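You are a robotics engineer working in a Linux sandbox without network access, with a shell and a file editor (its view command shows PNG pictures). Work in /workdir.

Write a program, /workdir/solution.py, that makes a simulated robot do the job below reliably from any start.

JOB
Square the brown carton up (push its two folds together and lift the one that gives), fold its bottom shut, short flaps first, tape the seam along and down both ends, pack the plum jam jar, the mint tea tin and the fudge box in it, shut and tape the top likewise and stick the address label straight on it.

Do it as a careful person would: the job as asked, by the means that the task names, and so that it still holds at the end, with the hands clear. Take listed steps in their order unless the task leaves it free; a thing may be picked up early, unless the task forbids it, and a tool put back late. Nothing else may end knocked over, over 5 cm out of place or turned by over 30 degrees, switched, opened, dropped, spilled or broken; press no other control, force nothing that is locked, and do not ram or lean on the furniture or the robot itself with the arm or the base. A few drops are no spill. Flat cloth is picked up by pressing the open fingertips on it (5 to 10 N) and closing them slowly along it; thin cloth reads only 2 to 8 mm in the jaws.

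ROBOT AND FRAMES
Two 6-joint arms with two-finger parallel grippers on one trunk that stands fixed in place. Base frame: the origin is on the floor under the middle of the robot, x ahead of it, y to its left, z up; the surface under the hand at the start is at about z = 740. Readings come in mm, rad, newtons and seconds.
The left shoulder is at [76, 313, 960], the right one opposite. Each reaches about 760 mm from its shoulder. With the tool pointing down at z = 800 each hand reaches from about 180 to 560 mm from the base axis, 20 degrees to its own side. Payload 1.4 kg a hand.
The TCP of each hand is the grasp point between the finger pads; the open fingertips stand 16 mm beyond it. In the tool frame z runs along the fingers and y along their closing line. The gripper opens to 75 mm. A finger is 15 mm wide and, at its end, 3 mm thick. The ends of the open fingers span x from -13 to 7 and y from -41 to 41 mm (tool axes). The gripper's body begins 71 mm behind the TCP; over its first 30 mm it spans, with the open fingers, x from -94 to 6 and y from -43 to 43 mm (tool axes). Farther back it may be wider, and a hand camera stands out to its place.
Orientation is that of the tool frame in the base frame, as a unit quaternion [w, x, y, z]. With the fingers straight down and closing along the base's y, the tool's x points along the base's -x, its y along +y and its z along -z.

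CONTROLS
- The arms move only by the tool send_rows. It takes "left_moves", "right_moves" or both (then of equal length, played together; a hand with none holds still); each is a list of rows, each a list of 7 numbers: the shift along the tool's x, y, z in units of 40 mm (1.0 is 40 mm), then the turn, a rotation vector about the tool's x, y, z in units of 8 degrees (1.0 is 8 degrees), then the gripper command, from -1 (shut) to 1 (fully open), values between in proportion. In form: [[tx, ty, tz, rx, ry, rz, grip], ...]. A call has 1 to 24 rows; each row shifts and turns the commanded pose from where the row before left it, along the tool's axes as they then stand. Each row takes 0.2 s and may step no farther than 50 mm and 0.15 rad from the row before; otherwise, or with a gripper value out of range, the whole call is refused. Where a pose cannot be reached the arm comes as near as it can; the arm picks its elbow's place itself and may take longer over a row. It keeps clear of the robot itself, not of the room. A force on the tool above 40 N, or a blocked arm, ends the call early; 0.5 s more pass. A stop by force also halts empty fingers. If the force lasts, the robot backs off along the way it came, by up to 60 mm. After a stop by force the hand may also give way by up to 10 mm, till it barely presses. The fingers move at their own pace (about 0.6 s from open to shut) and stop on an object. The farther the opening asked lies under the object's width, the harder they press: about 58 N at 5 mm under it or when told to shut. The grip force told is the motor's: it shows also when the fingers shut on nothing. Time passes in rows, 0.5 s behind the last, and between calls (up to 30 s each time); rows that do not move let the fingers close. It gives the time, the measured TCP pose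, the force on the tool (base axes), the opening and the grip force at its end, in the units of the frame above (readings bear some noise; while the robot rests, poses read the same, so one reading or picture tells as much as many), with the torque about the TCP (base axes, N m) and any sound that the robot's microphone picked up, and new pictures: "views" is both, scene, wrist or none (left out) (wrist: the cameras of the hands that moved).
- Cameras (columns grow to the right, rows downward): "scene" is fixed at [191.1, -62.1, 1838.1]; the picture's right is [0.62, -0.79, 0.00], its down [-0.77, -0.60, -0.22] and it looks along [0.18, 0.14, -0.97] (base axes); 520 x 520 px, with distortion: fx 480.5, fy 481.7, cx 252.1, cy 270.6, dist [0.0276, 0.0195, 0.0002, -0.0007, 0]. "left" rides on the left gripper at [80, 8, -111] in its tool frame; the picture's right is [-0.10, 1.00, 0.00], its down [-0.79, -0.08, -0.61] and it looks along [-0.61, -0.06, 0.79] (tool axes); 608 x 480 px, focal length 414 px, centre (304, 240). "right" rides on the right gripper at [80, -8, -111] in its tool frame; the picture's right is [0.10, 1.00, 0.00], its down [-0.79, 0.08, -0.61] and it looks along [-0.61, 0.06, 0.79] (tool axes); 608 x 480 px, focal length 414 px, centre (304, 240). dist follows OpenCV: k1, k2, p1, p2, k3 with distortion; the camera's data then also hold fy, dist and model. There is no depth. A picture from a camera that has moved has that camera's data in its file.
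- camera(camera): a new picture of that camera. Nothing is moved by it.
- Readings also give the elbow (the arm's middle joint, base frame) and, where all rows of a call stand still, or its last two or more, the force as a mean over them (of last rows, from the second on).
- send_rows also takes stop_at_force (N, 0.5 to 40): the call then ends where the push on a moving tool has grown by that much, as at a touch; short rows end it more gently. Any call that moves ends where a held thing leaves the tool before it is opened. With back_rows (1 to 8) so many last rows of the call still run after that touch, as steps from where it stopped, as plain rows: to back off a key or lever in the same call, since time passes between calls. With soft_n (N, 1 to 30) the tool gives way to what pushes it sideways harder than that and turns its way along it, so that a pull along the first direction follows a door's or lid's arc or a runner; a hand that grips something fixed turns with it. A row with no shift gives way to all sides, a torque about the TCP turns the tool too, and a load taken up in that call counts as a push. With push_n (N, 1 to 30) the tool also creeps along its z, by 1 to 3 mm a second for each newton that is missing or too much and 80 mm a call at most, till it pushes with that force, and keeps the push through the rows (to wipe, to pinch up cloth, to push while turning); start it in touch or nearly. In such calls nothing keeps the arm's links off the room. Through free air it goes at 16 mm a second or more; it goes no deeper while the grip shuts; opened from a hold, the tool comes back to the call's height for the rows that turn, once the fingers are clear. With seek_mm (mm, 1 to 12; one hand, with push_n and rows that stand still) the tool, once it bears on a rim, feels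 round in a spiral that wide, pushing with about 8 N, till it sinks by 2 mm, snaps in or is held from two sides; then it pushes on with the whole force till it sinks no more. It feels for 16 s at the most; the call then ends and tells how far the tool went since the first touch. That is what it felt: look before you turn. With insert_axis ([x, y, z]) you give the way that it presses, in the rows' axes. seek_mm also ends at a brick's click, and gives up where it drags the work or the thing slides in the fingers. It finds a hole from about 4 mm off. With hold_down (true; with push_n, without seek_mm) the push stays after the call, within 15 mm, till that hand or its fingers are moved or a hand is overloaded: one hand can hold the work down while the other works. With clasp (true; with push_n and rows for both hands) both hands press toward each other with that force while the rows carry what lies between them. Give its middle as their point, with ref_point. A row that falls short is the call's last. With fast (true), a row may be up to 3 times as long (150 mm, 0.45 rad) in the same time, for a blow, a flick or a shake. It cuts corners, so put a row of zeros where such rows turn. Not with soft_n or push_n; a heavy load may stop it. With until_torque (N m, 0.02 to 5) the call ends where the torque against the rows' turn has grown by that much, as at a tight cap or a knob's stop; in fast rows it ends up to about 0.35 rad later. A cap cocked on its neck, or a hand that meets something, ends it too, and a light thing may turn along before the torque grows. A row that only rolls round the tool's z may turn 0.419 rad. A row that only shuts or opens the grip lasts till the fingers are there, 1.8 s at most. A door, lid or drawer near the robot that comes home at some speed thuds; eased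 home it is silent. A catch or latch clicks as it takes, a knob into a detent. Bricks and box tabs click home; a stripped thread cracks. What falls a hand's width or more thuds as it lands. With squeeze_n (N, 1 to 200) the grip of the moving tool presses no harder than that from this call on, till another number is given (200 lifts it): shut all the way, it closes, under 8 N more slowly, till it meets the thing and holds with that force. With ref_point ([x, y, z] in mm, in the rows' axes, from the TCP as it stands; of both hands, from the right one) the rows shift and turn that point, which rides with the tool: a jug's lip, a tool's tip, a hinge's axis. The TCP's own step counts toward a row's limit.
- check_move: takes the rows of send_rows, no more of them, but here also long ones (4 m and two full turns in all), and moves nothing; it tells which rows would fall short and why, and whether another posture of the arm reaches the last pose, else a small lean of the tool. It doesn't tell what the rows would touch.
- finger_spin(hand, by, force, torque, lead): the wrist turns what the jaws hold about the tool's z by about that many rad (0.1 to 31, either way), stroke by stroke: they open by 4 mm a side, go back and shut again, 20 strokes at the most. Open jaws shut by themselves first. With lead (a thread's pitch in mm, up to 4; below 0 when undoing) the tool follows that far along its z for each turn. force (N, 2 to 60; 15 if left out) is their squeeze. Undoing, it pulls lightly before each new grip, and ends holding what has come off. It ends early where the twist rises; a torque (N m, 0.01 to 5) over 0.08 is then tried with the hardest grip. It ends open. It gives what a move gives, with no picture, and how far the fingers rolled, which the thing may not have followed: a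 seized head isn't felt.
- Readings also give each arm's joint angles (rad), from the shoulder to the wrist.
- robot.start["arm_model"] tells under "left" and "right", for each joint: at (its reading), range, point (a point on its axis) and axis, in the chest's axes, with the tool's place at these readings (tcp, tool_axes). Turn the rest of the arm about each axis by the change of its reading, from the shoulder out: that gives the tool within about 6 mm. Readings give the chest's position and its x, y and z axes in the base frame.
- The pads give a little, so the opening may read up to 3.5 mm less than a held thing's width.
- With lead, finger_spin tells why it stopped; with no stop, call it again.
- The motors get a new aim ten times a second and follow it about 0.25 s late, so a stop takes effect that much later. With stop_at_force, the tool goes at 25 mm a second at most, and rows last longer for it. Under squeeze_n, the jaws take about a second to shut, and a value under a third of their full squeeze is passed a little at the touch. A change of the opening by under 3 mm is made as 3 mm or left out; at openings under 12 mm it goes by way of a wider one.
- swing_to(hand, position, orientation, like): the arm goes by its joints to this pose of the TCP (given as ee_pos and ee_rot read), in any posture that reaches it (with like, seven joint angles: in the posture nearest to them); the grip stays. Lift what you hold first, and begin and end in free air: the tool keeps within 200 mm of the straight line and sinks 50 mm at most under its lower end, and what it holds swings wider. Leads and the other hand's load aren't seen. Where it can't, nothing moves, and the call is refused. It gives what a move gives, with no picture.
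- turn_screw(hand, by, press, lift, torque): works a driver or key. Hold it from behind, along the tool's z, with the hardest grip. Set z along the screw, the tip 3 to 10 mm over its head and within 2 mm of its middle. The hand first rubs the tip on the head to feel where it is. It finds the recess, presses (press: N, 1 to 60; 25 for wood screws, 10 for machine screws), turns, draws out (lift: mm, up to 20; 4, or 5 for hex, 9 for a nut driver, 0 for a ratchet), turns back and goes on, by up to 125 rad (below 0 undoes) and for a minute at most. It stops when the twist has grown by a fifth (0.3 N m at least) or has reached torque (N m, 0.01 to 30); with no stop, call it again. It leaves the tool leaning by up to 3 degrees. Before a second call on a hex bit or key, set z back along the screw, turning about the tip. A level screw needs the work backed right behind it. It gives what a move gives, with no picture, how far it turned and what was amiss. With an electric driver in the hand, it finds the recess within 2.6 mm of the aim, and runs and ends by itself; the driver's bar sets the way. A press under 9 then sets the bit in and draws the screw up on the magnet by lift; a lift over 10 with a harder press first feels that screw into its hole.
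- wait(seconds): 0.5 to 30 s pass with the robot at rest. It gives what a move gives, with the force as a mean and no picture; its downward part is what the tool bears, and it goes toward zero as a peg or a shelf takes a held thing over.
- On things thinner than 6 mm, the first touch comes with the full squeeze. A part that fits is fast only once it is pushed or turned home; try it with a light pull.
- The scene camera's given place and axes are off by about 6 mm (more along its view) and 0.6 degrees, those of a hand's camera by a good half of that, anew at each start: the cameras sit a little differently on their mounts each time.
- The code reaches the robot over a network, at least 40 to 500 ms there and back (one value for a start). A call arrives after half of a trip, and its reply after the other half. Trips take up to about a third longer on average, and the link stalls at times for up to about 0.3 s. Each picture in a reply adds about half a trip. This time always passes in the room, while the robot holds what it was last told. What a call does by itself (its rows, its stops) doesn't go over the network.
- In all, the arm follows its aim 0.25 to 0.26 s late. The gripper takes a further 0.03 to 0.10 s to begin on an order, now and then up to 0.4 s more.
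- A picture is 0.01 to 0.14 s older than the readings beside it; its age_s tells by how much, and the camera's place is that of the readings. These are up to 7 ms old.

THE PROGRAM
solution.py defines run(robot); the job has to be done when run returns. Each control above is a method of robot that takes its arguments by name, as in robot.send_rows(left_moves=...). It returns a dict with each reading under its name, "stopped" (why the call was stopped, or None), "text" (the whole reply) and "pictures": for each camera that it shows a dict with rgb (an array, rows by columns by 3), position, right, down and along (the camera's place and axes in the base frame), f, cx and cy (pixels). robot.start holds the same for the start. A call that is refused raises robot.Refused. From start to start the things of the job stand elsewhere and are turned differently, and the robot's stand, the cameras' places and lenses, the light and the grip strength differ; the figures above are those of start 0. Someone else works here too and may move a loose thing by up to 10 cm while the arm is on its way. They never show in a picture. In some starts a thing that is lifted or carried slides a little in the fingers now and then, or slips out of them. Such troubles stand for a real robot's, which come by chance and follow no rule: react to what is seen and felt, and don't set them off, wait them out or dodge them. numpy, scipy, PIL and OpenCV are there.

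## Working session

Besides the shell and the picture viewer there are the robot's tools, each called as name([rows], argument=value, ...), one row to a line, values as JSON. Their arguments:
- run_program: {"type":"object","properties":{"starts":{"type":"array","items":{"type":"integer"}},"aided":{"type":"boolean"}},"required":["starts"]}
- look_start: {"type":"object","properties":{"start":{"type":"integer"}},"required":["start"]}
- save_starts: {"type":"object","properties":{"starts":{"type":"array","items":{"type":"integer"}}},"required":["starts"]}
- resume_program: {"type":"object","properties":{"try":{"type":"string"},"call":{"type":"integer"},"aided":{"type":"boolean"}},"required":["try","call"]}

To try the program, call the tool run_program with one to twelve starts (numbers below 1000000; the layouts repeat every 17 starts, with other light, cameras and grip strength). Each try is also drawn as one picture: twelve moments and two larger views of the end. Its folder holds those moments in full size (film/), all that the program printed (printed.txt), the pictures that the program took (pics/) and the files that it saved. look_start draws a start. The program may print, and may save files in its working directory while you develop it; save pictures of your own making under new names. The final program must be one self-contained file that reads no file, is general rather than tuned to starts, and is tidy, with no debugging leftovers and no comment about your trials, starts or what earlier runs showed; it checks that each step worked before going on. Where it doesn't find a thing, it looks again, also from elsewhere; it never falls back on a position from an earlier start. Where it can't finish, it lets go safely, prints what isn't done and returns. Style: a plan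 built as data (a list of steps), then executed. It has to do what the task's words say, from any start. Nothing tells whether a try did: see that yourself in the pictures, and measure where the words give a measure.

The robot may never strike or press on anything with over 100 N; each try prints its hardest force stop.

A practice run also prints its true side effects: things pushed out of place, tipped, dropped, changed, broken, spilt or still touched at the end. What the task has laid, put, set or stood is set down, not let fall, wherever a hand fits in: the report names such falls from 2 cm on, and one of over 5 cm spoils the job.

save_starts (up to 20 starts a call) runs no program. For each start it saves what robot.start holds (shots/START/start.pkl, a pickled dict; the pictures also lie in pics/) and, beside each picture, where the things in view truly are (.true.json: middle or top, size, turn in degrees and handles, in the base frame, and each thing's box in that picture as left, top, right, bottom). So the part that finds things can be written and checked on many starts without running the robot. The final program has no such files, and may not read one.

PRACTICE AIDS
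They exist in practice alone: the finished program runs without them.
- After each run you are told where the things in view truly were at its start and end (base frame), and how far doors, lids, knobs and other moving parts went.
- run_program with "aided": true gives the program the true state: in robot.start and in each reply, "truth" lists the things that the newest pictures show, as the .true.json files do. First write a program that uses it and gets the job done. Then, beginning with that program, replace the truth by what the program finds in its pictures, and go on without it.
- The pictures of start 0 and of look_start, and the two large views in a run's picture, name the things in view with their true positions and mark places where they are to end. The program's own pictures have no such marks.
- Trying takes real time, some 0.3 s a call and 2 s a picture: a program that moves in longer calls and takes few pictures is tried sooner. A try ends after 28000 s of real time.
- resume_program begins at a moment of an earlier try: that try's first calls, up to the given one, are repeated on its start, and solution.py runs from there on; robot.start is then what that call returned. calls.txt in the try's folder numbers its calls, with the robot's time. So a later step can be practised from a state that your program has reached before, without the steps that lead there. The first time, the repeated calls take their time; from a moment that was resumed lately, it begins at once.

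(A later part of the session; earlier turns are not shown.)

```bash
cd /workdir && for s in 470 487 521; do echo "=== $s"; grep -E "trouble|push \[|tray goal|GAVE|LEFT" runs/123_start$s/out.txt | cut -c1-125 | uniq -c | head -24; done
```

```text
=== 470
      1      tray goal [ 675. -341.  -38.] at [ 671. -302.  -32.]
      1 trouble as I pack the fudge box: no room or reach for the hands
      1 trouble as I make room for the hands: no room or reach for the hands
      1 trouble as I pack the fudge box: no room or reach for the hands
      1 trouble as I make room for the hands: no room or reach for the hands
      1 trouble as I pack the fudge box: no room or reach for the hands
      1 trouble as I make room for the hands: no room or reach for the hands
      1 trouble as I pack the fudge box: no room or reach for the hands
      1 trouble as I make room for the hands: no room or reach for the hands
      1 trouble as I pack the fudge box: no room or reach for the hands
      1 trouble as I make room for the hands: no room or reach for the hands
      1 trouble as I pack the fudge box: no room or reach for the hands
      1 trouble as I make room for the hands: no room or reach for the hands
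      1 trouble as I pack the fudge box: no room or reach for the hands
      1 GAVE UP no room or reach for the hands
      1 trouble as I put the tray back: no room for the tray
      1 LEFT OFF pack the fudge box no room or reach for the hands
=== 487
      1      tray goal [ 680. -338.  -38.] at [ 672. -326.  -34.]
      1 trouble as I fold the bottom's first long flap: stopped in row 14 (left hand): the arm was blocked (hand on something outside
      1 trouble as I fold the bottom's first long flap: the arm fell short of its way
      1      push [333. -40. -25.] -> [ 426. -120.  -35.]
      1      push [319. -55. -39.] -> [ 442. -136.  -32.]
      1      push [310. -59. -38.] -> [ 442. -136.  -29.]
      1      push [306. -68. -38.] -> [ 426. -120.  -35.]
      1      push [317. -55. -35.] -> [ 442. -136.  -35.]
      1      push [311. -62. -33.] -> [ 442. -136.  -38.]
      1      push [318. -71. -38.] -> [ 426. -120.  -35.]
      1      push [316. -58. -40.] -> [ 442. -136.  -30.]
      1      push [314. -72. -40.] -> [ 442. -136.  -26.]
      1      push [327. -90. -35.] -> [ 426. -120.  -35.]
      1      push [347. -66. -33.] -> [ 442. -136.  -37.]
      1      push [324. -75. -38.] -> [ 442. -136.  -35.]
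      1      push [322. -77. -36.] -> [ 426. -120.  -35.]
      1      push [332. -64. -31.] -> [ 442. -136.  -40.]
      1      push [324. -76. -33.] -> [ 442. -136.  -43.]
      1      push [326. -70. -32.] -> [ 426. -120.  -35.]
      1      push [332. -65. -31.] -> [ 442. -136.  -40.]
      1      push [326. -72. -32.] -> [ 442. -136.  -43.]
      1      push [324. -71. -36.] -> [ 426. -120.  -35.]
      1      push [330. -63. -32.] -> [ 442. -136.  -39.]
      1      push [325. -71. -29.] -> [ 442. -136.  -45.]
=== 521
      1      tray goal [ 680. -339.  -38.] at [ 676. -316.  -33.]
      1      push [ 424. -125.  -21.] -> [ 428. -100.  -27.]
      1 trouble as I tape the bottom: the strip did not run in one piece
      1 trouble as I tape the bottom: the gun has swung round in the fingers
      1 trouble as I pack the fudge box: no room or reach for the hands
      1 trouble as I make room for the hands: no room or reach for the hands
      1 trouble as I pack the fudge box: no room or reach for the hands
      1 trouble as I make room for the hands: no room or reach for the hands
      1 trouble as I pack the fudge box: no room or reach for the hands
      1 trouble as I make room for the hands: no room or reach for the hands
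      1 trouble as I pack the fudge box: no room or reach for the hands
      1 trouble as I make room for the hands: no room or reach for the hands
      1 trouble as I pack the fudge box: no room or reach for the hands
      1 trouble as I make room for the hands: no room or reach for the hands
      1 trouble as I pack the fudge box: no room or reach for the hands
      1 trouble as I make room for the hands: no room or reach for the hands
      1 trouble as I pack the fudge box: no room or reach for the hands
      1 GAVE UP no room or reach for the hands
      1 trouble as I put the tray back: no room for the tray
      1 LEFT OFF pack the fudge box no room or reach for the hands
```

```bash
cd /workdir && for s in 453 504 472 489 506; do echo "=== $s"; grep -E "trouble|push \[|tray goal|GAVE|LEFT|DONE" runs/123_start$s/out.txt | cut -c1-125 | uniq -c | head -20; done
```

```text
=== 453
      1      tray goal [ 678. -341.  -37.] at [ 680. -324.  -34.]
      1      push [ 461. -134.  -37.] -> [ 426. -120.  -35.]
      1      push [ 467. -120.  -45.] -> [486. -95. -35.]
      1      push [482. -95. -44.] -> [490. -95. -27.]
      1      push [494. -97. -34.] -> [ 334. -137.  -79.]
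      1      tray goal [ 598. -116.  -82.] at [ 596. -118.  -84.]
      1 DONE
=== 504
      1      tray goal [ 681. -339.  -38.] at [ 667. -313.  -33.]
      1      push [492. -88. -36.] -> [ 332. -208.  -66.]
      1      tray goal [ 601. -114.  -83.] at [ 603. -118.  -84.]
      1 DONE
=== 472
      1      tray goal [ 659. -345.  -34.] at [ 660. -332.  -31.]
      3 trouble as I tape the bottom: the arm fell short of its way
      1 trouble as I pack the fudge box: no room or reach for the hands
      1      push [ 482. -102.  -50.] -> [ 424. -140.  -44.]
      1 trouble as I tape the top: the strip did not run in one piece
      1      push [ 424. -137.  -37.] -> [ 304. -217.  -67.]
      1      tray goal [ 539. -120.  -49.] at [ 542. -124.  -52.]
      1 DONE
=== 489
      1      tray goal [ 660. -345.  -34.] at [ 658. -326.  -30.]
      1 trouble as I tape the bottom: the strip did not run in one piece
      1      push [478. -81. -50.] -> [ 425. -130.  -42.]
      1      push [ 440. -133.  -25.] -> [ 410. -127.  -58.]
      1      push [ 433. -140.  -38.] -> [ 313. -240.  -68.]
      1      tray goal [ 540. -120.  -49.] at [ 538. -125.  -51.]
      1 DONE
=== 506
      1      tray goal [ 659. -344.  -34.] at [ 657. -321.  -30.]
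      1 trouble as I lay the tape gun down: the gun slipped out of the fingers
      1 trouble as I pack the mint tea tin: the mint tea tin slipped out of the fingers
      1 trouble as I tape the top: the strip did not run in one piece
      1      push [ 429. -113.  -45.] -> [ 309. -253.  -60.]
      1      tray goal [ 539. -119.  -49.] at [ 543. -129.  -52.]
      1 DONE
```

```bash
cd /workdir && md5sum solution.py old/solution_clean_0220.py runs/122_start453/solution.py && ls -la solution.py old/solution_clean_0220.py
```

```text
0948c289b29886512ba921af13e07a67  solution.py
10ad153a6b141ab7dd13395532c58332  old/solution_clean_0220.py
10ad153a6b141ab7dd13395532c58332  runs/122_start453/solution.py
-rw-r--r-- 1 agent agent 158268 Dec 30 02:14 old/solution_clean_0220.py
-rw-r--r-- 1 agent agent 170858 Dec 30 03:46 solution.py
```

```bash
cd /workdir && ls -d runs/123_* && md5sum runs/123_*/solution.py | awk '{print $1}' | sort | uniq -c; echo '--- file access / truth / debug in the current solution.py'; grep -nE "open\(|imwrite|pickle|np\.save|np\.load|truth|DEBUG|^import|^from" solution.py | head -40; echo '--- tracebacks in batch 123'; grep -lE "Traceback" runs/123_*/printed.txt; echo '--- last lines'; for d in runs/123_*; do echo "$d $(stat -c %y $d/printed.txt | cut -c1-19): $(tail -n 1 $d/printed.txt | cut -c1-140)"; done
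```

```text
runs/123_start453
runs/123_start470
runs/123_start472
runs/123_start487
runs/123_start489
runs/123_start504
runs/123_start506
runs/123_start521
      8 0948c289b29886512ba921af13e07a67
--- file access / truth / debug in the current solution.py
1:import collections
2:import contextlib
3:import itertools
4:import re
6:import cv2
7:import numpy as np
8:from scipy.ndimage import uniform_filter
9:from scipy.spatial.distance import cdist
10:from scipy.spatial.transform import Rotation
3272:import pickle, json, os, time, traceback
3274:_log=open('out.txt','w')
3277:_tr=open('trace.txt','w')
3298:class _P(pickle.Pickler):
3304:class _U(pickle.Unpickler):
3308:    with open(f'state_{name}.pkl','wb') as f: _P(f).dump((job.robot.n,d))
3315:    return _U(open(_rundir(run)+f'/state_{name}.pkl','rb')).load()
3317:    return float(re.search(r'== mark %s call \d+ t (\S+)'%name,open(_rundir(run)+'/out.txt').read())[1])
3322:def truth(job,cam='scene'):
3323:    return {t['name']:t for t in job.call('camera',camera=cam).get('truth',[])}
3338:    finally: pickle.dump(job.robot.log,open('log.pkl','wb'))
3346:# ---- truth stand-ins and data collection
3348:def all_truth(job):
3349:    t={x['name']:x for x in job.robot.start.get('truth',[])}
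3351:        for x in e['r'].get('truth',[]): t[x['name']]=x
3353:def recent_truth(job,n):
3354:    return {x['name']:x for e in job.robot.log[-n:] for x in e['r'].get('truth',[])}
3379:    for c in cams: t.update(truth(job,c))
3385:    with open(f'data/{job.robot.n:04d}_{kind}.pkl','wb') as f: _P(f).dump(dict(d,step=getattr(job,'_what',''),things=job.things,places=dict(job.places),poses={h:a.pose for h,a in job.arms.items()}))
3393:    p=true_places(all_truth(job)).get(name)
3399:        if f.__name__=='locate' and len(a[1])<5: keep(job,'locate',views=a[1],name=name,truth=all_truth(job),ok=r,centre=a[2])
3414:    except Failed: keep(job,'lost',views=job.robot.views,expected=e,seen=before,truth=recent_truth(job,job.robot.n-n0)); raise
3415:    t=recent_truth(job,job.robot.n-n0); c=job.carton; o=''; true=None
3420:    keep(job,'carton',views=job.views,expected=e,seen=before,found=c,true=true,truth=t,holds=job.arms['right'].holds)
3429:    T=job.arms['right'].pose; n0=job.robot.n; _see_gun(job); G=T@job.gun_in_hand; t=recent_truth(job,job.robot.n-n0).get('blue tape gun')
3430:    keep(job,'gunheld',views=job.robot.views[-3:],G=G,T=T,truth=t,carton=job.carton)
3434:    T=job.arms[hand].pose; n0=job.robot.n; F0=T@inv(goods.grasp); _see_goods(job,hand,goods); F=T@inv(goods.grasp); t=recent_truth(job,job.robot.n-n0).get(goods.name)
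3435:    keep(job,'goodsheld',views=job.robot.views[-2:],name=goods.name,F=F0,found=F,T=T,truth=t,carton=job.carton); m=goods.size[2]/2*Z
3452:        if n==1: keep(job,'survey',points=job.points,truth=all_truth(job))
--- tracebacks in batch 123
--- last lines
runs/123_start453 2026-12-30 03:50:14: 
runs/123_start470 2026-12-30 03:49:49: 
runs/123_start472 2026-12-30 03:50:14: 
runs/123_start487 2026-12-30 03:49:50: 
runs/123_start489 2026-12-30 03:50:15: 
runs/123_start504 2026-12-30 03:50:15: 
runs/123_start506 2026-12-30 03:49:48: 
runs/123_start521 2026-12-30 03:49:49: 
```

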